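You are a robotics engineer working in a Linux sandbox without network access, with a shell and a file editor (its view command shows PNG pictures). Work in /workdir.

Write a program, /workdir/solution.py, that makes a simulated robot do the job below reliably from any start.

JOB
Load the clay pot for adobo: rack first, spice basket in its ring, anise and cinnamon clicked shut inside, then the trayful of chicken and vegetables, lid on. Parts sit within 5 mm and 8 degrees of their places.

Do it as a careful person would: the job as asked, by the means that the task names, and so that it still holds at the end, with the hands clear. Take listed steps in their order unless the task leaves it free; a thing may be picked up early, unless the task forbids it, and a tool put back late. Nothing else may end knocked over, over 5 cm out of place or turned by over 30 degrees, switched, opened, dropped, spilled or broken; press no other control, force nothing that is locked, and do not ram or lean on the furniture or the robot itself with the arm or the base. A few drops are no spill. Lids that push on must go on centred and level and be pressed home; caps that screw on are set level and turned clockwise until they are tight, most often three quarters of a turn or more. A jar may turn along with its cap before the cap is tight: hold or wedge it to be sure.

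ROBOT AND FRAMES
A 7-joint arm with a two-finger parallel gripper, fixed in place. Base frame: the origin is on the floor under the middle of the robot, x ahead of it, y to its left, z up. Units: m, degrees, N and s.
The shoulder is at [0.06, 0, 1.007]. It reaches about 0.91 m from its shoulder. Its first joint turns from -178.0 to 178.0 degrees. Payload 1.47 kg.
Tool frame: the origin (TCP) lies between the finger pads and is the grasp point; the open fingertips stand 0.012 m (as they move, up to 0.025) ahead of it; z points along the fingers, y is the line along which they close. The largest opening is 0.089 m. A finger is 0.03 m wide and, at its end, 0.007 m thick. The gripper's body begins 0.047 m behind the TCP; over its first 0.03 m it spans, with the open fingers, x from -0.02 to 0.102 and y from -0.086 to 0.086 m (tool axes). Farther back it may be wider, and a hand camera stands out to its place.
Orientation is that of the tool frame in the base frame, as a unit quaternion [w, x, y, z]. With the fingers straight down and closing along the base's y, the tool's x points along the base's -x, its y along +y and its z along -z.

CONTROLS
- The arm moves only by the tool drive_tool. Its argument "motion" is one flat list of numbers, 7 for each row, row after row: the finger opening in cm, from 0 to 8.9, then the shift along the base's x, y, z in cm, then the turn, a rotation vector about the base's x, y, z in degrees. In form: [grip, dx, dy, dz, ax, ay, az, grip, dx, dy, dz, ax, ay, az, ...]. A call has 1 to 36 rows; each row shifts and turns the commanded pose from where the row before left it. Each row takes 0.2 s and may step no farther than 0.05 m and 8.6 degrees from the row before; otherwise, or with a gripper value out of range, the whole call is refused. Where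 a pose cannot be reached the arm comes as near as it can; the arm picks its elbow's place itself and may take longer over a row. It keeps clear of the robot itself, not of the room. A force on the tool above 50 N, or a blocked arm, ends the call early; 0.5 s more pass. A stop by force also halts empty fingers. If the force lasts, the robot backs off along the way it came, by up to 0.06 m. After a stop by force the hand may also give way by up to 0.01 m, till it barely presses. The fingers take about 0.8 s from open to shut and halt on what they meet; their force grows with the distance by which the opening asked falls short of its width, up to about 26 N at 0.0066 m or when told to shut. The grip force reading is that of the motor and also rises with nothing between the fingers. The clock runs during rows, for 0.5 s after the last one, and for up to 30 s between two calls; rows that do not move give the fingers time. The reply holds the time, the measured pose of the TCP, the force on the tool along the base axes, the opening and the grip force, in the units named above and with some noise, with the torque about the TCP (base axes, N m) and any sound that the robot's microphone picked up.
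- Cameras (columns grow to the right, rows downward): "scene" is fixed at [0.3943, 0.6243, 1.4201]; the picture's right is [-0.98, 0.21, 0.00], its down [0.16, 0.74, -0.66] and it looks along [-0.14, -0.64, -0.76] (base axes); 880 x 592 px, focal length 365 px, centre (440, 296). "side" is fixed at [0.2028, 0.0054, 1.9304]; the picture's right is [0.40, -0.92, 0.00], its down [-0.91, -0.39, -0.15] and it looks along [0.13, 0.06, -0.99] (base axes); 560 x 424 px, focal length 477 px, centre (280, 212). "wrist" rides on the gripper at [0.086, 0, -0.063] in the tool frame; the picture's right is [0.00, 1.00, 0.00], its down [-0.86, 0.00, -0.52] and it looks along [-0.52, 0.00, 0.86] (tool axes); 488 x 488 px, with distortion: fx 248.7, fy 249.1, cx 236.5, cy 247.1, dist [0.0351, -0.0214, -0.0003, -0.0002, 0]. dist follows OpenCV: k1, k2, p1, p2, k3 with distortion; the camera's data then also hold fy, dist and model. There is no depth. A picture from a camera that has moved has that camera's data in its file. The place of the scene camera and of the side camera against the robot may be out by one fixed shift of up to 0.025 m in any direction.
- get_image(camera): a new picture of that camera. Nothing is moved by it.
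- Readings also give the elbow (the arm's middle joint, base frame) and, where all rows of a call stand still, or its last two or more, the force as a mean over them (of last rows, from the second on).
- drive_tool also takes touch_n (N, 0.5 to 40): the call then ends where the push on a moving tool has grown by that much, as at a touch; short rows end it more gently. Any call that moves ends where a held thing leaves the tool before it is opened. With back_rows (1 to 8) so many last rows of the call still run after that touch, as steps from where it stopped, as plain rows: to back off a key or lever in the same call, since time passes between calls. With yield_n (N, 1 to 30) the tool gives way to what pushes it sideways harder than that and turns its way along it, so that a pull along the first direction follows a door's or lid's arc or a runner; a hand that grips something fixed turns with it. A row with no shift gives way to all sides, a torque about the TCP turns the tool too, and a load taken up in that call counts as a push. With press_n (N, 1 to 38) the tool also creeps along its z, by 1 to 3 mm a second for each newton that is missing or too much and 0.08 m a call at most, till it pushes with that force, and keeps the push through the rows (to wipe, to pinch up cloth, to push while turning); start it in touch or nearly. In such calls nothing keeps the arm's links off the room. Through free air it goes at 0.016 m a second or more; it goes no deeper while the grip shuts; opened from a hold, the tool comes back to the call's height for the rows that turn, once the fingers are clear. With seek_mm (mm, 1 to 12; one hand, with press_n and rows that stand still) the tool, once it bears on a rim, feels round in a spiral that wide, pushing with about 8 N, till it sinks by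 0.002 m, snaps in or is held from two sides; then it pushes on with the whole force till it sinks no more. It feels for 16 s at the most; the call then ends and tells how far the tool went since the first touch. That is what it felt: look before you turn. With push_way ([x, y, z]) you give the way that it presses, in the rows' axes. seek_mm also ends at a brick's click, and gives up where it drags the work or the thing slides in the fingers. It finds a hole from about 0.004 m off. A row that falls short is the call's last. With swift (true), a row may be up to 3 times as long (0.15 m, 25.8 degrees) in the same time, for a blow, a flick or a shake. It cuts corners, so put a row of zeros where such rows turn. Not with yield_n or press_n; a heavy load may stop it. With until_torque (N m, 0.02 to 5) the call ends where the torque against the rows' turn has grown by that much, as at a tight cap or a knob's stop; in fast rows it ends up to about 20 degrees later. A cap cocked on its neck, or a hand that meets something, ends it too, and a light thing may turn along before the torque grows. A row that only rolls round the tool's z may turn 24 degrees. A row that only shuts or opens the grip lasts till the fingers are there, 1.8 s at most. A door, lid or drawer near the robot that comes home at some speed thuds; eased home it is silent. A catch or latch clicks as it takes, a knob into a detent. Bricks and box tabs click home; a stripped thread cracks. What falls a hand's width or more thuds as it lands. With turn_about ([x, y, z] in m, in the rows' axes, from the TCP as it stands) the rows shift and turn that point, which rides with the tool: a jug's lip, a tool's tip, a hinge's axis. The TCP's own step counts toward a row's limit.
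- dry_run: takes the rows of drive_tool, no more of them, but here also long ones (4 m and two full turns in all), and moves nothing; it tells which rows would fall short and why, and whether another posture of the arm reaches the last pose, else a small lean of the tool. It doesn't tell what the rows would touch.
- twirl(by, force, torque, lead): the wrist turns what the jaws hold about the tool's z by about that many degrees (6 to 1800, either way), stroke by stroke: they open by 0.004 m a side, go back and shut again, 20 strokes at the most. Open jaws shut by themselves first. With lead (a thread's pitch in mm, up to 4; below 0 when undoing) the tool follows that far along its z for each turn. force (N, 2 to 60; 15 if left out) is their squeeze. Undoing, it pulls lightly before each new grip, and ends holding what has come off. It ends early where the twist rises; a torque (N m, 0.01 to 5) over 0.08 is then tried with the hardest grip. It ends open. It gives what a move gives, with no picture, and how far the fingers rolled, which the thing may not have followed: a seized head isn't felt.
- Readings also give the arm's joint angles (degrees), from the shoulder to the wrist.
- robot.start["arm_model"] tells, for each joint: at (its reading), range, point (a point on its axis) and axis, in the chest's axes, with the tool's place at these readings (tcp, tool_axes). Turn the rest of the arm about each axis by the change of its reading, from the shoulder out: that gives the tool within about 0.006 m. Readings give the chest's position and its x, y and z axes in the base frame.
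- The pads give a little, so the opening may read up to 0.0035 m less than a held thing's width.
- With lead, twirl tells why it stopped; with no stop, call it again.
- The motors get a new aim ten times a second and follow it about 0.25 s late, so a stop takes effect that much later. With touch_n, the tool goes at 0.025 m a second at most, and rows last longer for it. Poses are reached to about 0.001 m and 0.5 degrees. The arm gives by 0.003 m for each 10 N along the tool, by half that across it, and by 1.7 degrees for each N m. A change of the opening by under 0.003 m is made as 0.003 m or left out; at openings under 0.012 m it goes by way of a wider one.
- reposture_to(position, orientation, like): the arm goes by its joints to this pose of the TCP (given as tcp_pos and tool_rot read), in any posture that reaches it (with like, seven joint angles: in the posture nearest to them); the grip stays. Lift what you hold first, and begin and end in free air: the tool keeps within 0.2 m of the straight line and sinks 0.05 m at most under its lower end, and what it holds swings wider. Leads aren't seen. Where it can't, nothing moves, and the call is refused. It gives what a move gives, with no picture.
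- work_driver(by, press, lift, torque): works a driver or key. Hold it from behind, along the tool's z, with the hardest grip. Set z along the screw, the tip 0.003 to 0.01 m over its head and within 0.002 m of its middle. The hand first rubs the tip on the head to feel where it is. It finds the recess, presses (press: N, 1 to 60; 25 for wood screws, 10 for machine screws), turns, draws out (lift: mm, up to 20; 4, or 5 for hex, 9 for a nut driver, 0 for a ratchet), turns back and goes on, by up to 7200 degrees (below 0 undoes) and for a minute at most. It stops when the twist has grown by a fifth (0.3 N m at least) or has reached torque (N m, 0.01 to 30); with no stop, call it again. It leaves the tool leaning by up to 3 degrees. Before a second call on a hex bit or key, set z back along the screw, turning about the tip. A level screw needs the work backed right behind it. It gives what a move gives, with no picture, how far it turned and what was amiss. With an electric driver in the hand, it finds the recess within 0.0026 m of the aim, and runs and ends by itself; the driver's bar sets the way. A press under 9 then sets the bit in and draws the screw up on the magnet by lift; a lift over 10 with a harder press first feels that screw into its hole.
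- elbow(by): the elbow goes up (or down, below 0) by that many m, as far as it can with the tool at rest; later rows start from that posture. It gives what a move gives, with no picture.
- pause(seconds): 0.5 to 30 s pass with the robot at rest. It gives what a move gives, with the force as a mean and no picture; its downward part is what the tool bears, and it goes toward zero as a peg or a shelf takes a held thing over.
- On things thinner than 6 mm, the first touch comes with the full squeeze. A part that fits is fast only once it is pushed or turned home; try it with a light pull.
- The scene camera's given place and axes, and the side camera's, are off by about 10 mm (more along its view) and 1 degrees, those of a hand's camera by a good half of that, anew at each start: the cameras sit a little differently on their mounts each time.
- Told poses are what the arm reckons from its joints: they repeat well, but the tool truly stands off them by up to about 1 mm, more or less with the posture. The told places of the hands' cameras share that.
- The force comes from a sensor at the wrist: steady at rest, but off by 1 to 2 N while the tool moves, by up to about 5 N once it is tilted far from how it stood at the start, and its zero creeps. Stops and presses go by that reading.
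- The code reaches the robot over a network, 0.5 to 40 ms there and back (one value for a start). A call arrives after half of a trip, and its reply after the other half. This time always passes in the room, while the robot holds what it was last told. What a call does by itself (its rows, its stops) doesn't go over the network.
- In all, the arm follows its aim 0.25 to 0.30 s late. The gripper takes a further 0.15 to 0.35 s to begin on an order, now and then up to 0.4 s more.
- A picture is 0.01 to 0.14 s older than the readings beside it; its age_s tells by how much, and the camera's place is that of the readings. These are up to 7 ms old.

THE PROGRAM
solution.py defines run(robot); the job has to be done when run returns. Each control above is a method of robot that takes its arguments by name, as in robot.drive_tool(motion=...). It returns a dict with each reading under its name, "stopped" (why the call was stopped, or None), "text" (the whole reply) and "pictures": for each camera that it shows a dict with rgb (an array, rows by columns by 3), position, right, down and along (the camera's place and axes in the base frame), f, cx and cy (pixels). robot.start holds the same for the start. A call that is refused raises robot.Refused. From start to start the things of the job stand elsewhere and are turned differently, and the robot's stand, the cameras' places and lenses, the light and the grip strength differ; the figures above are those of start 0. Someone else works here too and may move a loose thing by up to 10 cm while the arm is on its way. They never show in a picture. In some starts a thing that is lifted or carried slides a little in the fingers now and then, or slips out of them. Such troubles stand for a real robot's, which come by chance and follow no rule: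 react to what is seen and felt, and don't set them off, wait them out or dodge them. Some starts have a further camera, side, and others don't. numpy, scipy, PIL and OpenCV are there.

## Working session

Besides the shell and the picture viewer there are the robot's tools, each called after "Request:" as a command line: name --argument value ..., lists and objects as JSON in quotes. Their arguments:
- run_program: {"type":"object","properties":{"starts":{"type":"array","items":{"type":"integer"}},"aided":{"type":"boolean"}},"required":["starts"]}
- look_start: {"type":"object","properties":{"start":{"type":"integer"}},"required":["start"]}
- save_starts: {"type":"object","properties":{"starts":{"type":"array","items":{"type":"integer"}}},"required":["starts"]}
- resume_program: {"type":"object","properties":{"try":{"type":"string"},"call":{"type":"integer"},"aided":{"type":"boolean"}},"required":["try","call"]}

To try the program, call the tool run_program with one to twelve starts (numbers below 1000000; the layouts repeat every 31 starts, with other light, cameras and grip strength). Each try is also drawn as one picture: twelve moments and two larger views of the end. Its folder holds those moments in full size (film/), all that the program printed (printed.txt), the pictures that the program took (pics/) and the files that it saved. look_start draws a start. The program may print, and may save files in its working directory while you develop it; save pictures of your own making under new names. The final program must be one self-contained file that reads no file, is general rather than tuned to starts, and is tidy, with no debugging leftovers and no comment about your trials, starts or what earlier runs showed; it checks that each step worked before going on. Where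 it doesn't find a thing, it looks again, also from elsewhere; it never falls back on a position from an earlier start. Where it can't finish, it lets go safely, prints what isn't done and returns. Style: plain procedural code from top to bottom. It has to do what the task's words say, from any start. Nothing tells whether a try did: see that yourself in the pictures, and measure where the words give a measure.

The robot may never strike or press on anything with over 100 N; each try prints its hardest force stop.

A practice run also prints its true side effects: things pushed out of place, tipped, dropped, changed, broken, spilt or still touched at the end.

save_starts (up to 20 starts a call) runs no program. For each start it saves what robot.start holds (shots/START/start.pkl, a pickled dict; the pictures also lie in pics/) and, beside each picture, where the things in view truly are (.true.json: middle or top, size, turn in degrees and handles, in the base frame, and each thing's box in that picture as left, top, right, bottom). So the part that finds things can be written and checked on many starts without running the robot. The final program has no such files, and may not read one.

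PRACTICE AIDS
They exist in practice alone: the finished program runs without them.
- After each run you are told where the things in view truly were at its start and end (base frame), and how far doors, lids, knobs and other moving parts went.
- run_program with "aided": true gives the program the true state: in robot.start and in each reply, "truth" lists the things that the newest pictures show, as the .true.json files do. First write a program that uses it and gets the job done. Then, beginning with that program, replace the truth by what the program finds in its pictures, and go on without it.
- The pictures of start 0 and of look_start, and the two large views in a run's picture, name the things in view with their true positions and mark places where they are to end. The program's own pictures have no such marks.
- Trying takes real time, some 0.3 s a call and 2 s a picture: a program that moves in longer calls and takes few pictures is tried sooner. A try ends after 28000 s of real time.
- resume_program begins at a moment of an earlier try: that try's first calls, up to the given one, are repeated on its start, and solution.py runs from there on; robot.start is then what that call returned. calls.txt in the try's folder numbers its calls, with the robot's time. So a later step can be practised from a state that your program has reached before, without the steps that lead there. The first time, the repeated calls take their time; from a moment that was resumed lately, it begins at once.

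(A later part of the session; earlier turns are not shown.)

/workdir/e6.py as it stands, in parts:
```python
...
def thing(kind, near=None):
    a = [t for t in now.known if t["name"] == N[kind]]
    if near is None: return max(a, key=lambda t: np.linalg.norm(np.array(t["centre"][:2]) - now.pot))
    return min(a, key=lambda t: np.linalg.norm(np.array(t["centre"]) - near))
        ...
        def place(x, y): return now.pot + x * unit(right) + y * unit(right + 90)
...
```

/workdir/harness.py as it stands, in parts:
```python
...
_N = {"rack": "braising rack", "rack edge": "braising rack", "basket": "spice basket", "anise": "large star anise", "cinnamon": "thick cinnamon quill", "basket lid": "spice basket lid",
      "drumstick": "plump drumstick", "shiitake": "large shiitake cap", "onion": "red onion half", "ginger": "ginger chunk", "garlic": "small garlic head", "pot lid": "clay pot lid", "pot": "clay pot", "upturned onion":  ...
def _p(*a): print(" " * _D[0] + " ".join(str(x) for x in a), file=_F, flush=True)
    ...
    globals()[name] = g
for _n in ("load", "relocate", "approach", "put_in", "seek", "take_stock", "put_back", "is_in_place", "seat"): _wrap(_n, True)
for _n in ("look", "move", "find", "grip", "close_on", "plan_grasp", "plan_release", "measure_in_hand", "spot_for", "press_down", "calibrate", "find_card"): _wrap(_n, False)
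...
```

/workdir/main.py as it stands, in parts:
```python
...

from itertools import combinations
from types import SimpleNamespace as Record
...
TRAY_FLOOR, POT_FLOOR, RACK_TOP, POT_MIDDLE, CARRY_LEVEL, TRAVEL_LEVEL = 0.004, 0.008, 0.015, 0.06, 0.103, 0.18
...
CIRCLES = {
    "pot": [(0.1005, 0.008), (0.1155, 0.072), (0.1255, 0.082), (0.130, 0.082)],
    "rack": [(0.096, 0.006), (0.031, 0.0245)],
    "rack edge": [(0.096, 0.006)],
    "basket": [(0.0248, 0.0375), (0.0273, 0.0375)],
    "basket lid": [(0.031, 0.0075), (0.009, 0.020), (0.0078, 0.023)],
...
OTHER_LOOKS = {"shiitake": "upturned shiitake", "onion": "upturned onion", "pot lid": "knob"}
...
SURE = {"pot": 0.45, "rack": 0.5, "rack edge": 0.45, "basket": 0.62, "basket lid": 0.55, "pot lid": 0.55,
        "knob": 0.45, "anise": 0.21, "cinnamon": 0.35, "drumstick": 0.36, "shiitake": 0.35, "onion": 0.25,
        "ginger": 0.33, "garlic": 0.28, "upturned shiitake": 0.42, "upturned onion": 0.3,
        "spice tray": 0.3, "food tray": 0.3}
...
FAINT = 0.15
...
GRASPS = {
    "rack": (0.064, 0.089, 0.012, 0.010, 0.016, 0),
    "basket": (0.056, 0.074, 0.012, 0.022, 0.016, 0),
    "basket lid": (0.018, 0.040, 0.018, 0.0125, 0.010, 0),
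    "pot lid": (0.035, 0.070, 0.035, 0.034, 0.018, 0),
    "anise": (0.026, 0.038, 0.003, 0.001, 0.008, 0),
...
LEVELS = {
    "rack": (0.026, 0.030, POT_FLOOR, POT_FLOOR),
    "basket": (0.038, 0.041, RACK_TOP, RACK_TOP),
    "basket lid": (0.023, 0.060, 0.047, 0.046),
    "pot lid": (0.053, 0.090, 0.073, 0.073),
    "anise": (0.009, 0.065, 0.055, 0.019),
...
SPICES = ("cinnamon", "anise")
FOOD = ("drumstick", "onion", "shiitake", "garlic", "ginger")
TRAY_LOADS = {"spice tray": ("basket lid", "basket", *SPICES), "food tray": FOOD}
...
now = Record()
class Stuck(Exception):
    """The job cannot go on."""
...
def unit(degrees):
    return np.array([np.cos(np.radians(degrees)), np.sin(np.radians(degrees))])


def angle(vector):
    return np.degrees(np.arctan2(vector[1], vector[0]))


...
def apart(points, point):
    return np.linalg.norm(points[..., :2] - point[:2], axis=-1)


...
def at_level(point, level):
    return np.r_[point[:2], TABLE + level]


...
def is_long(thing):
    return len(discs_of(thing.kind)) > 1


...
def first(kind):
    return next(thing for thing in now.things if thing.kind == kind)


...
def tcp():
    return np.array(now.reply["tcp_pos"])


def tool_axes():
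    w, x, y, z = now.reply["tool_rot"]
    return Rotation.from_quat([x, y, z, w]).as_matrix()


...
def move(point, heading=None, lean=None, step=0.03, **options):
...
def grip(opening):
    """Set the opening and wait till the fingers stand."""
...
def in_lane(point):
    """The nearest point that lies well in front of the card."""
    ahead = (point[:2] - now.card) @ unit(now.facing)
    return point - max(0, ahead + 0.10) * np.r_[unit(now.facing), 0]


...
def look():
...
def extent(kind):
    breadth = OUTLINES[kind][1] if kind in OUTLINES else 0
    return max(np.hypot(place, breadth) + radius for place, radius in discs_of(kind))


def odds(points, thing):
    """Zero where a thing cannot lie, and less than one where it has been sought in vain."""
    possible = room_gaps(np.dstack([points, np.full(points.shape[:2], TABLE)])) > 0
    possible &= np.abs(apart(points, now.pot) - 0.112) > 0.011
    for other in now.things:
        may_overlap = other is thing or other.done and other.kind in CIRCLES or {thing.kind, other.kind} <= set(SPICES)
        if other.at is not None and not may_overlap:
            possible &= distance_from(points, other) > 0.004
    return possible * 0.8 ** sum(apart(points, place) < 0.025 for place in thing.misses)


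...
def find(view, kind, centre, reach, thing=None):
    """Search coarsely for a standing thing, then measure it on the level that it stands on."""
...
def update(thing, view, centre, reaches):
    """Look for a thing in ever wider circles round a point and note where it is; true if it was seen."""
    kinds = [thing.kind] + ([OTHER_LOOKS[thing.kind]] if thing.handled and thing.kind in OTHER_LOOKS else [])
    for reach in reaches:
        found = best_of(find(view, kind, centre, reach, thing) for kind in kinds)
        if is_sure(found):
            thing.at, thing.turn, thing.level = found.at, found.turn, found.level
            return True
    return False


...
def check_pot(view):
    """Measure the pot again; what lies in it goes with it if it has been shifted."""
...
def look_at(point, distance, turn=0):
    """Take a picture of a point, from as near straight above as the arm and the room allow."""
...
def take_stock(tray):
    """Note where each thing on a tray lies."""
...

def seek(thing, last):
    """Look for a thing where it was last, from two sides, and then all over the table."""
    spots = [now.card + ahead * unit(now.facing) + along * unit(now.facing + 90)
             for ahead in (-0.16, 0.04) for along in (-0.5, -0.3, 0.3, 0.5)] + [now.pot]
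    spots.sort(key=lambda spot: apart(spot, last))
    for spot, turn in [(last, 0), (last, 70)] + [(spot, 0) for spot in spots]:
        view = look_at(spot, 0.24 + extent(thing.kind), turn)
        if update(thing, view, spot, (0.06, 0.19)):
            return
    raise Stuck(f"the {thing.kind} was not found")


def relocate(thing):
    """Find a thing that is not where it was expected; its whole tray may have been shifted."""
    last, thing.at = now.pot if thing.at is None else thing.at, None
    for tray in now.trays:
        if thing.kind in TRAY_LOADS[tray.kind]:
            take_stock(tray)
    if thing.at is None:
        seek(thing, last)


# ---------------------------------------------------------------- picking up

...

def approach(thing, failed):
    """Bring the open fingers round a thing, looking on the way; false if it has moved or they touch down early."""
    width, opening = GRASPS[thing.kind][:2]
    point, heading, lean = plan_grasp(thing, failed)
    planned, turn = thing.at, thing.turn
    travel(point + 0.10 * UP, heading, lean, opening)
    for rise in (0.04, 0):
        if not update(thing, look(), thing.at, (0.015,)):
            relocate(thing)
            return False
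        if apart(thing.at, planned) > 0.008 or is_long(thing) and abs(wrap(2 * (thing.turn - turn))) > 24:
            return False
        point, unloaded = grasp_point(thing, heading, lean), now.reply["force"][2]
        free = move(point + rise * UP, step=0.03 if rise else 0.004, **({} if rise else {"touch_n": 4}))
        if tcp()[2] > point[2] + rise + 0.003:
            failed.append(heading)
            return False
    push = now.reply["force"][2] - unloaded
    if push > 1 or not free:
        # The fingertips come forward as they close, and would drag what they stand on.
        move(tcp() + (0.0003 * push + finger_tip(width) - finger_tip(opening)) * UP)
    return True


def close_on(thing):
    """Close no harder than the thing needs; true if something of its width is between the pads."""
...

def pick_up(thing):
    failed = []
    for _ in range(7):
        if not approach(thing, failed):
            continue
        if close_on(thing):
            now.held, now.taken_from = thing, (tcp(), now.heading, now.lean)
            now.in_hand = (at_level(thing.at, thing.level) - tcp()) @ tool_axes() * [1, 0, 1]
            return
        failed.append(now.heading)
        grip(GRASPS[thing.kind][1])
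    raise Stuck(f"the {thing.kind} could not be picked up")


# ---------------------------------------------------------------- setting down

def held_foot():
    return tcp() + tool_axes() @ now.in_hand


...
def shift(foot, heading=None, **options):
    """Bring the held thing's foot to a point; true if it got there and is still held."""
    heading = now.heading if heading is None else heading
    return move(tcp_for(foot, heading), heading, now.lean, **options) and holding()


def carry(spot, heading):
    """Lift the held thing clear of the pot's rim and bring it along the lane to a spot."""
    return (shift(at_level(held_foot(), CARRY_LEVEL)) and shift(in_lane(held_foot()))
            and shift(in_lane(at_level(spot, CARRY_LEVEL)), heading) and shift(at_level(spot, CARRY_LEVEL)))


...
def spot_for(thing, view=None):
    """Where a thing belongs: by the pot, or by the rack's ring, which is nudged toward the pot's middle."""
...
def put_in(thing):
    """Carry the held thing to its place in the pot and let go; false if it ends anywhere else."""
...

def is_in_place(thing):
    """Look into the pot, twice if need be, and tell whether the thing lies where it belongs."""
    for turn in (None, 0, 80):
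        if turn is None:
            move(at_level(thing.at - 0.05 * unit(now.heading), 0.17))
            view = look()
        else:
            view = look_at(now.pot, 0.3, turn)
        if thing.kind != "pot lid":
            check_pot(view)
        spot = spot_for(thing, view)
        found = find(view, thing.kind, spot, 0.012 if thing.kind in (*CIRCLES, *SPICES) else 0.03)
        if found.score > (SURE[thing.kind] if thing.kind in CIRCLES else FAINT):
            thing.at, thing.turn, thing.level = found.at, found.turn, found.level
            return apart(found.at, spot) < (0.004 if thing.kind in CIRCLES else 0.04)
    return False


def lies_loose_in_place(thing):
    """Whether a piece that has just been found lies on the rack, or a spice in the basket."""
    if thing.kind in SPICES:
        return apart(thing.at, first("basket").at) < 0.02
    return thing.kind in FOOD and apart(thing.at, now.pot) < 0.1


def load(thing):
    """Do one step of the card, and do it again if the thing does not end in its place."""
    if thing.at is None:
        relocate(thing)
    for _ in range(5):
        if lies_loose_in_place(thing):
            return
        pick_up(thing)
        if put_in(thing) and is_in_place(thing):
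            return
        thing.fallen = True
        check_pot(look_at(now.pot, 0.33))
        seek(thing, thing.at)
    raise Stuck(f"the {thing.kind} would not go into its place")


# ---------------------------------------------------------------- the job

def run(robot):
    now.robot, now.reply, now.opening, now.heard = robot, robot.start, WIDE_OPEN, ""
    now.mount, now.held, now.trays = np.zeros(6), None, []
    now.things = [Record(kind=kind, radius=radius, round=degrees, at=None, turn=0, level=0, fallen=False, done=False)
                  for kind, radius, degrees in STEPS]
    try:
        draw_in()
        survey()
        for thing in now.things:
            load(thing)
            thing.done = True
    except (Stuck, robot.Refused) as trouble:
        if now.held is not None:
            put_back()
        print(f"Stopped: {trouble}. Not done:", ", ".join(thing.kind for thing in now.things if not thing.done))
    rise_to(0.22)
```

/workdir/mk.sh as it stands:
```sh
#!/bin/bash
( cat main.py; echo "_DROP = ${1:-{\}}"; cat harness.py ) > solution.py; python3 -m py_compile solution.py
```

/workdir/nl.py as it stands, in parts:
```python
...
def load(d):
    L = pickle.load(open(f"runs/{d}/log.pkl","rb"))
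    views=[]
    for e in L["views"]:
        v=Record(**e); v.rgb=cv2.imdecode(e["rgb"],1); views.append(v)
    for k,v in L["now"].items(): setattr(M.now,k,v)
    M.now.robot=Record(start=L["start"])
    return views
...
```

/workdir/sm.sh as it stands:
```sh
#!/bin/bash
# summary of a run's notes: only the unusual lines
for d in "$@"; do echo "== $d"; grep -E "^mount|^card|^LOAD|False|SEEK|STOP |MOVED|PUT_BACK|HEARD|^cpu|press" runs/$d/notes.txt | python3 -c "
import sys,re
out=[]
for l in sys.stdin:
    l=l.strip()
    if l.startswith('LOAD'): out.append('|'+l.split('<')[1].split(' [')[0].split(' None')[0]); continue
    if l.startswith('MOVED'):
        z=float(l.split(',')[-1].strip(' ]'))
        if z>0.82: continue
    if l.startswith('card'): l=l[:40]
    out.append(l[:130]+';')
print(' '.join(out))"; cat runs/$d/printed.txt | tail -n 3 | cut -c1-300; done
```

View /workdir/v/m.png

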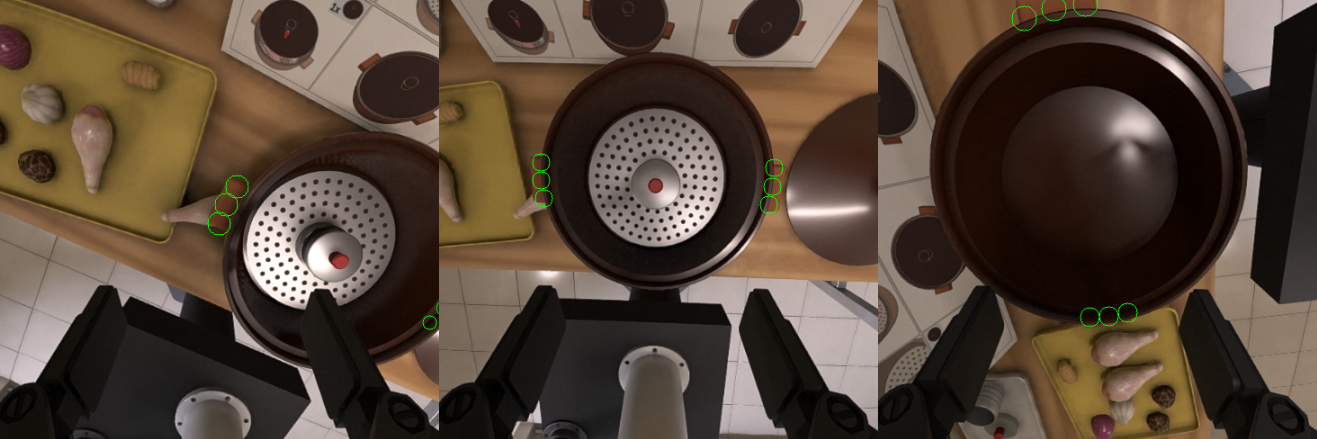

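```bash
cd /workdir && python3 - <<'E'
s=open('main.py').read()
def rep(old,new,n=1):
    global s
    assert s.count(old)==n,(s.count(old),old)
    s=s.replace(old,new)
def between(a,b,new):
    global s
    i=s.index(a); j=s.index(b,i); s=s[:i]+new+s[j:]
rep("for place in thing.misses)","for place in now.lost[thing.kind][1:])")
rep('''    kinds = [thing.kind] + ([OTHER_LOOKS[thing.kind]] if thing.handled and thing.kind in OTHER_LOOKS else [])
''','''    kinds = {thing.kind, OTHER_LOOKS.get(thing.kind, thing.kind) if thing.kind in now.fallen else thing.kind}
''')
between('def seek(thing, last):','# ---------------------------------------------------------------- picking up','''def look_for(thing, spot, turn=0):
    return update(thing, look_at(spot, 0.24 + extent(thing.kind), turn), spot, (0.06, 0.19))


def seek(thing):
    """Look for a lost thing on its tray, which may have been shifted, where it was last, and all over the table."""
    for tray in now.trays:
        if thing.kind in TRAY_LOADS[tray.kind]:
            take_stock(tray)
    last = (now.lost[thing.kind] or [now.pot])[0]
    spots = [last, now.pot] + [now.card + ahead * unit(now.facing) + along * unit(now.facing + 90)
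                               for ahead in (-0.16, 0.04) for along in (-0.5, -0.3, 0.3, 0.5)]
    spots.sort(key=lambda spot: apart(spot, last))
    return thing.at is not None or any(look_for(thing, spot, turn) for turn in (0, 70) for spot in spots)


''')
rep('''def approach(thing, failed):
    """Bring the open fingers round a thing, looking on the way; false if it has moved or they touch down early."""''',
'''def approach(thing, failed, slack):
    """Bring the open fingers round a thing, looking on the way; false if it has moved or they touch down early."""''')
rep('''            relocate(thing)
            return False
        if apart(thing.at, planned) > 0.008 or is_long(thing)''','''            now.lost[thing.kind].append(thing.at)
            thing.at = None
            return False
        if apart(thing.at, planned) > slack or is_long(thing)''')
between('def pick_up(thing):','# ---------------------------------------------------------------- setting down','''def pick_up(thing, failed, slack):
    if not approach(thing, failed, slack):
        return False
    if not close_on(thing):
        failed.append(now.heading)
        now.lost[thing.kind].append(thing.at)
        grip(GRASPS[thing.kind][1])
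        return False
    now.held, now.taken_from = thing, (tcp(), now.heading, now.lean)
    now.in_hand = (at_level(thing.at, thing.level) - tcp()) @ tool_axes() * [1, 0, 1]
    return True


''')
rep('''    return (shift(at_level(held_foot(), CARRY_LEVEL)) and shift(in_lane(held_foot()))
''','''    outward = held_foot()[:2] - now.pot
    overhung = max(0, 0.155 + extent(now.held.kind) - np.linalg.norm(outward)) * (np.linalg.norm(outward) > 0.11)
    clear = held_foot()[:2] + overhung * unit(angle(outward))
    return (shift(at_level(clear, CARRY_LEVEL)) and shift(in_lane(held_foot()))
''')
between('def is_in_place(thing):','# ---------------------------------------------------------------- the job','''def is_in_place(thing):
    """Look into the pot, from other sides if need be, and tell whether the thing lies where it belongs."""
    kind = "knob" if thing.kind == "pot lid" else thing.kind
    for turn in (None, 0, 80):
        if turn is None:
            move(at_level(thing.at - 0.05 * unit(now.heading), 0.17))
            view = look()
        else:
            view = look_at(now.pot, 0.3, turn)
        if thing.kind != "pot lid":
            check_pot(view)
        spot = spot_for(thing, view)
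        found = find(view, kind, spot, 0.03 if kind in FOOD else 0.012)
        if found.score > (SURE[kind] if kind in CIRCLES else FAINT):
            thing.at, thing.turn, thing.level = found.at, found.turn, found.level
            if kind not in CIRCLES or apart(found.at, spot) < 0.005:
                return True
    return False


def is_inside(thing, point, food_reach):
    """Whether a point is within the basket, for a spice, or within reach of the pot's middle, for food."""
    if thing.kind in SPICES:
        return apart(point, first("basket").at) < 0.02
    return thing.kind in FOOD and apart(point, now.pot) < food_reach


def load(thing):
    """Do one step of the card, and do it again if the thing does not end in its place."""
    failed = []
    for attempt in range(20):
        if thing.at is None and not seek(thing):
            break
        if is_inside(thing, thing.at, 0.101):
            return
        if pick_up(thing, failed, 0.008 + 0.002 * attempt):
            if put_in(thing) and is_in_place(thing):
                return
            failed, fell_at, thing.at = [], thing.at, None
            now.fallen.add(thing.kind)
            now.lost[thing.kind] = [fell_at]
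            check_pot(look_at(now.pot, 0.33))
            any(look_for(thing, fell_at, turn) for turn in (0, 70))
    if thing.kind not in now.fallen or not is_inside(thing, now.lost[thing.kind][0], 0.15):
        raise Stuck(f"the {thing.kind} " + ("was not found" if thing.at is None else "could not be put in"))
    print(f"The {thing.kind} left the hand over its place and shows nowhere else, so it is taken to be in.")
    thing.at, thing.level = now.lost[thing.kind][0], LEVELS[thing.kind][3]


''')
rep('''    now.mount, now.held, now.trays = np.zeros(6), None, []
    now.things = [Record(kind=kind, radius=radius, round=degrees, at=None, turn=0, level=0, fallen=False, done=False)
''','''    now.mount, now.held, now.trays = np.zeros(6), None, []
    # For each kind: where it was last known to be, and then the places where it was sought in vain.
    now.lost, now.fallen = defaultdict(list), set()
    now.things = [Record(kind=kind, radius=radius, round=degrees, at=None, turn=0, level=0, done=False)
''')
rep("from itertools import","from collections import defaultdict\nfrom itertools import")
open('main.py','w').write(s)
h=open('harness.py').read()
h=h.replace('("load", "relocate", "approach"','("load", "approach"').replace('"pot": "clay pot",','"pot": "clay pot", "knob": "clay pot lid",')
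open('harness.py','w').write(h)
n=open('nl.py').read()
if 'lost' not in n: n=n.replace('    M.now.robot=Record','    M.now.lost=M.defaultdict(list); M.now.fallen=set()\n    M.now.robot=Record'); open('nl.py','w').write(n)
E
./mk.sh '{"rack":0.2,"basket":0.2,"anise":0.25,"cinnamon":0.25,"basket lid":0.2,"drumstick":0.2,"shiitake":0.2,"onion":0.25,"ginger":0.25,"garlic":0.25}'
```

```text
(no output)
```

Request:
run_program --starts '[44,45,46,47,48,49]' --aided true

```text
start 44: the program ran to its end; ended at 628 s after 415 calls; force stops 0; side effects: none; picture: runs/020_start44/film.png
truly, at the start (base frame, m): clay pot middle [0.411, -0.049, 0.781], turned -90.0 degrees; braising rack middle [0.646, -0.361, 0.753], turned 90.0 degrees; spice basket middle [0.641, 0.247, 0.763], turned 90.0 degrees; clay pot lid middle [0.394, -0.377, 0.767], turned 171.0 degrees; large star anise middle [0.603, 0.41, 0.748], turned -80.0 degrees; thick cinnamon quill middle [0.677, 0.408, 0.749], turned 89.0 degrees; plump drumstick middle [0.385, 0.167, 0.762], turned -37.0 degrees; plump drumstick middle [0.391, 0.24, 0.762], turned -30.0 degrees; large shiitake cap middle [0.351, 0.306, 0.755], turned -90.0 degrees; large shiitake cap middle [0.373, 0.372, 0.755], turned -20.0 degrees; small garlic head middle [0.425, 0.306, 0.763], turned -90.0 degrees; ginger chunk middle [0.491, 0.206, 0.753], turned -61.0 degrees; red onion half middle [0.474, 0.361, 0.756], turned -60.0 degrees; spice basket lid middle [0.641, 0.337, 0.755], turned 90.0 degrees; leaflet middle [0.647, -0.035, 0.873], turned -90.0 degrees
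truly, at the end (base frame, m): clay pot middle [0.411, -0.049, 0.781], turned -90.0 degrees; braising rack middle [0.411, -0.05, 0.761], turned 94.0 degrees; spice basket middle [0.411, -0.05, 0.774], turned 86.0 degrees; clay pot lid middle [0.394, -0.377, 0.767], turned 171.0 degrees; large star anise middle [0.422, -0.053, 0.763], turned -46.0 degrees; thick cinnamon quill middle [0.406, -0.044, 0.771], turned -24.0 degrees; plump drumstick middle [0.356, 0.157, 0.762], turned -84.0 degrees; plump drumstick middle [0.47, -0.043, 0.773], turned 62.0 degrees; large shiitake cap middle [0.351, 0.306, 0.755], turned -90.0 degrees; large shiitake cap middle [0.374, 0.372, 0.755], turned -20.0 degrees; small garlic head middle [0.425, 0.306, 0.763], turned -90.0 degrees; ginger chunk middle [0.491, 0.206, 0.753], turned -61.0 degrees; red onion half middle [0.473, 0.357, 0.756], turned -61.0 degrees; spice basket lid middle [0.411, -0.05, 0.798], turned 93.0 degrees; yellow tray middle [0.413, 0.266, 0.747], turned -90.0 degrees; leaflet middle [0.647, -0.035, 0.873], turned -90.0 degrees
Stopped: the drumstick could not be put in. Not done: drumstick, shiitake, shiitake, onion, ginger, garlic, pot lid

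start 45: the program ran to its end; ended at 482 s after 316 calls; force stops 5, the hardest at 58 N; side effects: none; picture: runs/020_start45/film.png
truly, at the start (base frame, m): clay pot middle [0.389, 0.269, 0.781], turned -45.0 degrees; braising rack middle [0.851, 0.129, 0.753], turned 134.0 degrees; spice basket middle [0.348, 0.632, 0.763], turned 141.0 degrees; clay pot lid middle [0.594, 0.038, 0.767], turned 133.0 degrees; large star anise middle [0.198, 0.706, 0.748], turned -29.0 degrees; thick cinnamon quill middle [0.247, 0.762, 0.749], turned 139.0 degrees; plump drumstick middle [0.21, 0.407, 0.762], turned 14.0 degrees; plump drumstick middle [0.157, 0.457, 0.762], turned 21.0 degrees; large shiitake cap middle [0.08, 0.468, 0.755], turned -39.0 degrees; large shiitake cap middle [0.044, 0.526, 0.755], turned 31.0 degrees; small garlic head middle [0.127, 0.525, 0.763], turned -39.0 degrees; ginger chunk middle [0.246, 0.513, 0.753], turned -10.0 degrees; red onion half middle [0.115, 0.597, 0.756], turned -9.0 degrees; spice basket lid middle [0.279, 0.689, 0.755], turned 141.0 degrees; yellow tray middle [0.15, 0.49, 0.747], turned -39.0 degrees
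truly, at the end (base frame, m): clay pot middle [0.369, 0.264, 0.781], turned -62.0 degrees; braising rack middle [0.369, 0.265, 0.761], turned 107.0 degrees; spice basket middle [0.369, 0.264, 0.774], turned 128.0 degrees; clay pot lid middle [0.594, 0.038, 0.767], turned 133.0 degrees; large star anise middle [0.296, 0.385, 0.744], turned 119.0 degrees; thick cinnamon quill middle [0.247, 0.762, 0.749], turned -44.0 degrees; plump drumstick middle [0.21, 0.407, 0.762], turned 14.0 degrees; plump drumstick middle [0.157, 0.457, 0.762], turned 21.0 degrees; large shiitake cap middle [0.08, 0.468, 0.755], turned -39.0 degrees; large shiitake cap middle [0.044, 0.526, 0.755], turned 31.0 degrees; small garlic head middle [0.127, 0.525, 0.763], turned -39.0 degrees; ginger chunk middle [0.246, 0.513, 0.753], turned -10.0 degrees; red onion half middle [0.115, 0.597, 0.756], turned -9.0 degrees; spice basket lid middle [0.279, 0.689, 0.755], turned 141.0 degrees
Stopped: the anise was not found. Not done: anise, cinnamon, basket lid, drumstick, drumstick, shiitake, shiitake, onion, ginger, garlic, pot lid

start 46: the program ran to its end; ended at 236 s after 166 calls; force stops 0; side effects: none; picture: runs/020_start46/film.png
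truly, at the start (base frame, m): clay pot middle [0.404, 0.033, 0.781], turned -91.0 degrees; braising rack middle [0.649, -0.388, 0.753], turned 90.0 degrees; spice basket middle [0.622, 0.295, 0.763], turned 88.0 degrees; clay pot lid middle [0.415, -0.295, 0.767], turned 90.0 degrees; large star anise middle [0.589, 0.459, 0.748], turned -82.0 degrees; thick cinnamon quill middle [0.663, 0.454, 0.749], turned 87.0 degrees; plump drumstick middle [0.366, 0.274, 0.762], turned -34.0 degrees; plump drumstick middle [0.368, 0.347, 0.762], turned -27.0 degrees; large shiitake cap middle [0.326, 0.412, 0.755], turned -88.0 degrees; large shiitake cap middle [0.346, 0.478, 0.755], turned -18.0 degrees; small garlic head middle [0.4, 0.414, 0.763], turned -88.0 degrees; ginger chunk middle [0.47, 0.317, 0.753], turned -59.0 degrees; red onion half middle [0.446, 0.471, 0.756], turned -58.0 degrees; spice basket lid middle [0.625, 0.385, 0.755], turned 88.0 degrees; leaflet middle [0.647, 0.015, 0.873], turned -90.0 degrees; yellow tray middle [0.389, 0.374, 0.747], turned -88.0 degrees
truly, at the end (base frame, m): clay pot middle [0.404, 0.033, 0.781], turned -91.0 degrees; braising rack middle [0.57, -0.388, 0.761], turned 89.0 degrees; spice basket middle [0.622, 0.295, 0.763], turned 88.0 degrees; clay pot lid middle [0.415, -0.295, 0.767], turned 90.0 degrees; large star anise middle [0.589, 0.459, 0.748], turned -82.0 degrees; thick cinnamon quill middle [0.663, 0.454, 0.749], turned 87.0 degrees; plump drumstick middle [0.366, 0.274, 0.762], turned -34.0 degrees; plump drumstick middle [0.368, 0.347, 0.762], turned -27.0 degrees; large shiitake cap middle [0.326, 0.412, 0.755], turned -88.0 degrees; large shiitake cap middle [0.346, 0.478, 0.755], turned -18.0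 degrees; small garlic head middle [0.4, 0.414, 0.763], turned -88.0 degrees; ginger chunk middle [0.47, 0.317, 0.753], turned -59.0 degrees; red onion half middle [0.446, 0.471, 0.756], turned -58.0 degrees; spice basket lid middle [0.625, 0.385, 0.755], turned 88.0 degrees; yellow tray middle [0.389, 0.374, 0.747], turned -88.0 degrees; white tray middle [0.624, 0.371, 0.747], turned -92.0 degrees
Stopped: the rack was not found. Not done: rack, basket, anise, cinnamon, basket lid, drumstick, drumstick, shiitake, shiitake, onion, ginger, garlic, pot lid

start 47: the program ran to its end; ended at 493 s after 310 calls; force stops 0; side effects: none; picture: runs/020_start47/film.png
truly, at the start (base frame, m): clay pot middle [0.46, 0.269, 0.781], turned -45.0 degrees; braising rack middle [0.91, 0.139, 0.753], turned 135.0 degrees; spice basket middle [0.401, 0.621, 0.763], turned 136.0 degrees; clay pot lid middle [0.681, 0.031, 0.767], turned 135.0 degrees; large star anise middle [0.257, 0.707, 0.748], turned -34.0 degrees; thick cinnamon quill middle [0.31, 0.759, 0.749], turned 135.0 degrees; plump drumstick middle [0.238, 0.405, 0.762], turned 6.0 degrees; plump drumstick middle [0.192, 0.462, 0.762], turned 13.0 degrees; large shiitake cap middle [0.118, 0.483, 0.755], turned -47.0 degrees; large shiitake cap middle [0.089, 0.546, 0.755], turned 23.0 degrees; small garlic head middle [0.172, 0.533, 0.763], turned -47.0 degrees; ginger chunk middle [0.288, 0.505, 0.753], turned -18.0 degrees; red onion half middle [0.169, 0.606, 0.756], turned -17.0 degrees; spice basket lid middle [0.336, 0.684, 0.755], turned 136.0 degrees
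truly, at the end (base frame, m): clay pot middle [0.46, 0.269, 0.781], turned -45.0 degrees; braising rack middle [0.461, 0.269, 0.761], turned 127.0 degrees; spice basket middle [0.46, 0.269, 0.774], turned 139.0 degrees; clay pot lid middle [0.681, 0.031, 0.767], turned 135.0 degrees; large star anise middle [0.46, 0.27, 0.763], turned -37.0 degrees; thick cinnamon quill middle [0.46, 0.269, 0.773], turned 142.0 degrees; plump drumstick middle [0.235, 0.409, 0.762], turned 22.0 degrees; plump drumstick middle [0.28, 0.408, 0.762], turned -38.0 degrees; large shiitake cap middle [0.118, 0.483, 0.755], turned -47.0 degrees; large shiitake cap middle [0.089, 0.546, 0.755], turned 23.0 degrees; small garlic head middle [0.171, 0.53, 0.763], turned -45.0 degrees; ginger chunk middle [0.288, 0.505, 0.753], turned -18.0 degrees; red onion half middle [0.169, 0.606, 0.756], turned -17.0 degrees; spice basket lid middle [0.46, 0.269, 0.798], turned 133.0 degrees; yellow tray middle [0.19, 0.496, 0.747], turned -47.0 degrees; white tray middle [0.346, 0.674, 0.747], turned -44.0 degrees
Stopped: there is no room for the hand. Not done: drumstick, drumstick, shiitake, shiitake, onion, ginger, garlic, pot lid

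start 48: the program ran to its end; ended at 408 s after 252 calls; force stops 0; side effects: none; picture: runs/020_start48/film.png
truly, at the start (base frame, m): clay pot middle [0.392, 0.249, 0.781], turned -43.0 degrees; braising rack middle [0.859, 0.118, 0.753], turned 135.0 degrees; spice basket middle [0.289, 0.627, 0.763], turned 135.0 degrees; clay pot lid middle [0.64, -0.015, 0.767], turned -51.0 degrees; large star anise middle [0.147, 0.715, 0.748], turned -35.0 degrees; thick cinnamon quill middle [0.2, 0.766, 0.749], turned 134.0 degrees; plump drumstick middle [0.165, 0.422, 0.762], turned 10.0 degrees; plump drumstick middle [0.116, 0.476, 0.762], turned 17.0 degrees; large shiitake cap middle [0.04, 0.493, 0.755], turned -44.0 degrees; large shiitake cap middle [0.008, 0.554, 0.755], turned 26.0 degrees; small garlic head middle [0.091, 0.547, 0.763], turned -44.0 degrees; ginger chunk middle [0.209, 0.525, 0.753], turned -15.0 degrees; red onion half middle [0.085, 0.619, 0.756], turned -14.0 degrees; spice basket lid middle [0.225, 0.69, 0.755], turned 135.0 degrees; leaflet middle [0.553, 0.433, 0.873], turned -45.0 degrees
truly, at the end (base frame, m): clay pot middle [0.392, 0.249, 0.781], turned -43.0 degrees; braising rack middle [0.392, 0.25, 0.761], turned 129.0 degrees; spice basket middle [0.393, 0.251, 0.774], turned 132.0 degrees; clay pot lid middle [0.64, -0.015, 0.767], turned -51.0 degrees; large star anise middle [0.391, 0.251, 0.763], turned -21.0 degrees; thick cinnamon quill middle [0.112, 0.677, 0.755], turned 150.0 degrees; plump drumstick middle [0.165, 0.422, 0.762], turned 10.0 degrees; plump drumstick middle [0.116, 0.476, 0.762], turned 17.0 degrees; large shiitake cap middle [0.04, 0.493, 0.755], turned -44.0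 degrees; large shiitake cap middle [0.008, 0.554, 0.755], turned 26.0 degrees; small garlic head middle [0.091, 0.547, 0.763], turned -44.0 degrees; ginger chunk middle [0.209, 0.525, 0.753], turned -15.0 degrees; red onion half middle [0.085, 0.619, 0.756], turned -14.0 degrees; spice basket lid middle [0.225, 0.69, 0.755], turned 135.0 degrees
Stopped: the cinnamon was not found. Not done: cinnamon, basket lid, drumstick, drumstick, shiitake, shiitake, onion, ginger, garlic, pot lid

start 49: the program ran to its end; ended at 558 s after 392 calls; force stops 0; side effects: none; picture: runs/020_start49/film.png
truly, at the start (base frame, m): clay pot middle [0.404, -0.123, 0.781], turned -92.0 degrees; braising rack middle [0.645, -0.534, 0.753], turned 90.0 degrees; spice basket middle [0.627, 0.141, 0.763], turned 90.0 degrees; clay pot lid middle [0.408, -0.461, 0.767], turned 87.0 degrees; large star anise middle [0.59, 0.305, 0.748], turned -80.0 degrees; thick cinnamon quill middle [0.664, 0.302, 0.749], turned 88.0 degrees; plump drumstick middle [0.391, 0.116, 0.762], turned -36.0 degrees; plump drumstick middle [0.395, 0.189, 0.762], turned -29.0 degrees; large shiitake cap middle [0.355, 0.255, 0.755], turned -90.0 degrees; large shiitake cap middle [0.377, 0.32, 0.755], turned -20.0 degrees; small garlic head middle [0.429, 0.255, 0.763], turned -90.0 degrees; ginger chunk middle [0.495, 0.156, 0.753], turned -61.0 degrees; red onion half middle [0.477, 0.31, 0.756], turned -60.0 degrees; spice basket lid middle [0.628, 0.231, 0.755], turned 90.0 degrees; yellow tray middle [0.417, 0.215, 0.747], turned -90.0 degrees; leaflet middle [0.647, -0.135, 0.873], turned -90.0 degrees
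truly, at the end (base frame, m): clay pot middle [0.404, -0.123, 0.781], turned -92.0 degrees; braising rack middle [0.404, -0.122, 0.761], turned 76.0 degrees; spice basket middle [0.482, 0.122, 0.772], turned 95.0 degrees; clay pot lid middle [0.408, -0.461, 0.767], turned 87.0 degrees; large star anise middle [0.59, 0.305, 0.748], turned -80.0 degrees; thick cinnamon quill middle [0.664, 0.302, 0.749], turned -60.0 degrees; plump drumstick middle [0.391, 0.116, 0.762], turned -36.0 degrees; plump drumstick middle [0.395, 0.189, 0.762], turned -29.0 degrees; large shiitake cap middle [0.355, 0.255, 0.755], turned -90.0 degrees; large shiitake cap middle [0.377, 0.32, 0.755], turned -20.0 degrees; small garlic head middle [0.429, 0.255, 0.763], turned -90.0 degrees; ginger chunk middle [0.495, 0.156, 0.753], turned -50.0 degrees; red onion half middle [0.477, 0.31, 0.756], turned -60.0 degrees; spice basket lid middle [0.628, 0.231, 0.755], turned 90.0 degrees
Stopped: the basket was not found. Not done: basket, anise, cinnamon, basket lid, drumstick, drumstick, shiitake, shiitake, onion, ginger, garlic, pot lid
```

```bash
cd /workdir && ./sm.sh 020_start{44,45,46,47,48,49} | sed 's/card True[^;]*;//; s/mount [^;]*;//; s/=> approach False;/aF/g; s/the commanded pose is now the measured one//g' | cut -c1-1100; echo; awk '/INJECTED/,0' runs/020_start45/notes.txt | grep -n -E "APPROACH|plan_grasp|STOP|find view.* 0.015|close_on" | head -30 | cut -c1-200
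```

```text
== 020_start44
  |rack |basket |anise STOP INJECTED DROP at [0.4931, 0.4066, 0.8689]; => put_in False; MOVED large star anise [0.603, 0.41, 0.748] [0.494, 0.408, 0.758]; aF |cinnamon |basket lid HEARD snap; press (18,) {} t: 322.0 foot 0.0436 []; |drumstick |drumstick STOP INJECTED DROP at [0.3574, 0.1418, 0.8723]; => put_in False; aF aF aF aF aF aF aF aF aF aF aF aF aF aF aF aF aF aF aF cpu 63;
Stopped: the drumstick could not be put in. Not done: drumstick, shiitake, shiitake, onion, ginger, garlic, pot lid
== 020_start45
  |rack |basket |anise HEARD thud; STOP INJECTED DROP at [0.2715, 0.4017, 0.8692]; => put_in False; MOVED large star anise [0.198, 0.706, 0.748] [0.296, 0.385, 0.744]; STOP stopped in row 5: the force on the tool passed its limit at 50 N (the readings are from after the stop); the commanded pose i; aF STOP stopped in row 4: the force on the tool passed its limit at 50 N (the readings are from after the stop); the commanded pose i; aF MOVED clay pot [0.389, 0.27, 0.781] [0.376, 0.266, 0.781]; MOVED braising rack [0.389, 0.271, 0.761] [0.376, 0.266, 0.761]; STOP stopped in row 5: the force on the tool passed its limit at 50 N (the readings are from after the stop); the commanded pose i; aF STOP stopped in row 3: the force on the tool passed its limit at 50 N (the readings are from after the stop); the commanded pose i; aF aF STOP stopped in row 3: the held thing left the tool; ; STOP stopped in row 4: the force on the tool passed its limit at 58 N (the readings are from after the stop); the commanded pose i; aF MOVED clay pot [0.378, 0.269, 0.781] [0.369, 0.264, 0.781]; MOVED braising 
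Stopped: the anise was not found. Not done: anise, cinnamon, basket lid, drumstick, drumstick, shiitake, shiitake, onion, ginger, garlic, pot lid
== 020_start46
  |rack STOP INJECTED DROP at [0.5637, -0.3891, 0.8732]; => put_in False; MOVED braising rack [0.649, -0.388, 0.753] [0.57, -0.388, 0.761]; aF SEEK <rack None>; aF SEEK <rack None>; => seek False; cpu 26;
Stopped: the rack was not found. Not done: rack, basket, anise, cinnamon, basket lid, drumstick, drumstick, shiitake, shiitake, onion, ginger, garlic, pot lid
== 020_start47
  |rack |basket |anise HEARD thud; STOP INJECTED DROP at [0.1961, 0.565, 0.8715]; => put_in False; MOVED large star anise [0.257, 0.707, 0.748] [0.196, 0.565, 0.748]; |cinnamon STOP INJECTED DROP at [0.2886, 0.74, 0.8729]; => put_in False; MOVED thick cinnamon quill [0.31, 0.759, 0.749] [0.303, 0.733, 0.749]; |basket lid HEARD snap; press (18,) {} t: 350.1 foot 0.0439 []; |drumstick STOP INJECTED DROP at [0.29, 0.3826, 0.8715]; => put_in False; aF aF aF aF aF aF aF aF aF aF cpu 48;
Stopped: there is no room for the hand. Not done: drumstick, drumstick, shiitake, shiitake, onion, ginger, garlic, pot lid
== 020_start48
  |rack MOVED braising rack [0.859, 0.118, 0.753] [0.866, 0.047, 0.753]; aF SEEK <rack None>; |basket |anise |cinnamon STOP INJECTED DROP at [0.1229, 0.6874, 0.8728]; => put_in False; MOVED thick cinnamon quill [0.2, 0.766, 0.749] [0.112, 0.677, 0.755]; SEEK <cinnamon None 35>; => seek False; cpu 69;
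Stopped: the cinnamon was not found. Not done: cinnamon, basket lid, drumstick, drumstick, shiitake, shiitake, onion, ginger, garlic, pot lid
== 020_start49
  |rack STOP stopped in row 5: the held thing left the tool; ; => put_in False; |basket STOP INJECTED DROP at [0.4991, 0.1404, 0.8854]; => put_in False; MOVED spice basket [0.627, 0.141, 0.763] [0.482, 0.122, 0.772]; aF SEEK <basket None>; aF aF SEEK <basket None>; aF SEEK <basket None>; aF SEEK <basket None>; => seek False; cpu 53;
Stopped: the basket was not found. Not done: basket, anise, cinnamon, basket lid, drumstick, drumstick, shiitake, shiitake, onion, ginger, garlic, pot lid

1:  STOP INJECTED DROP at [0.2715, 0.4017, 0.8692]
2:  move [0.389  0.2682 0.8695] 139.1 3  off [-117.5  133.5   -0.3] F [0.2, 0.4, 0.0] w 0.0231 [ 64   4  -3 129   4  46 -81] 180.9 STOPPED
20: APPROACH <anise [0.2975 0.3842] 27> () 0.01
21:  => plan_grasp <anise [0.2975 0.3842] 27> () ([0.2975 0.3842 0.7658],108.3,0)
23:  find view25 0.015 <anise [0.2975 0.3839] 28 s0.33> err [ 1.5 -1.1] dz 0 tilt 180
24:  STOP stopped in row 5: the force on the tool passed its limit at 50 N (the readings are from after the stop); the commanded pose is now the measured one
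25:  move [0.2975 0.3839 0.8058] {'step': 0.03} off [10.9  6.5 27.1] F [-0.9, 0.2, 3.5] w 0.0403 [ 52   9   6 130  -3  39 -48] 214.0 STOPPED
27: APPROACH <anise [0.2975 0.3839] 28> (108.3) 0.012
28:  => plan_grasp <anise [0.2975 0.3839] 28> (108.3) ([0.2975 0.3839 0.7658],188.3,0)
34:  find view26 0.015 <anise [0.2979 0.3854] 29 s0.35> err [1.9 0.4] dz 0 tilt 180
35:  STOP stopped in row 4: the force on the tool passed its limit at 50 N (the readings are from after the stop); the commanded pose is now the measured one
36:  move [0.2979 0.3854 0.8058] {'step': 0.03} off [ 1.2  3.9 38.2] F [0.5, 1.0, 0.7] w 0.0388 [  49    8   10  130   -3   43 -127] 224.2 STOPPED
38: APPROACH <anise [0.2979 0.3854] 29> (108.3,188.3) 0.014
39:  => plan_grasp <anise [0.2979 0.3854] 29> (108.3,188.3) ([0.2979 0.3854 0.7658],108.3,0)
47:  find view27 0.015 <anise [0.2972 0.3837] 28 s0.37> err [ 1.2 -1.3] dz 0 tilt 180
48:  STOP stopped in row 5: the force on the tool passed its limit at 50 N (the readings are from after the stop); the commanded pose is now the measured one
49:  move [0.2972 0.3837 0.8058] {'step': 0.03} off [11.8  7.5 27.5] F [-1.6, 0.2, 3.2] w 0.0403 [ 47  10  11 130  -4  39 -47] 234.6 STOPPED
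51: APPROACH <anise [0.2972 0.3837] 28> (108.3,188.3,108.3) 0.016
52:  => plan_grasp <anise [0.2972 0.3837] 28> (108.3,188.3,108.3) ([0.2972 0.3837 0.7665],158.3,3)
55:  find view28 0.015 <anise [0.2982 0.3842] 29 s0.38> err [ 2.2 -0.8] dz 0 tilt 180
56:  STOP stopped in row 3: the force on the tool passed its limit at 50 N (the readings are from after the stop); the commanded pose is now the measured one
57:  move [0.2982 0.3841 0.8065] {'step': 0.03} off [-0.6 -0.2 40.7] F [0.5, -0.3, 2.5] w 0.0381 [  42    7   16  130    1   44 -102] 239.8 STOPPED
59: APPROACH <anise [0.2982 0.3842] 29> (108.3,188.3,108.3,158.3) 0.018
60:  => plan_grasp <anise [0.2982 0.3842] 29> (108.3,188.3,108.3,158.3) ([0.2982 0.3842 0.7658],68.2,0)
66:  find view29 0.015 <anise [0.296  0.3839] 28 s0.35> err [ 0.  -1.1] dz 0 tilt 180
69: APPROACH <anise [0.296  0.3839] 28> (108.3,188.3,108.3,158.3,68.2) 0.02
70:  => plan_grasp <anise [0.296  0.3839] 28> (108.3,188.3,108.3,158.3,68.2) ([0.296  0.3839 0.7658],128.4,0)
71:  STOP stopped in row 3: the held thing left the tool; the commanded pose is now the measured one
72:  move [0.2965 0.3892 0.86  ]  off [-0.8 -5.7 -8.5] F [0.4, 0.1, 0.1] w 0.0403 [ 40   6  18 130  -3  44  -8] 251.9 STOPPED
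77:  find view30 0.015 <anise [0.2981 0.3843] 29 s0.40> err [ 2.1 -0.7] dz 0 tilt 180
```

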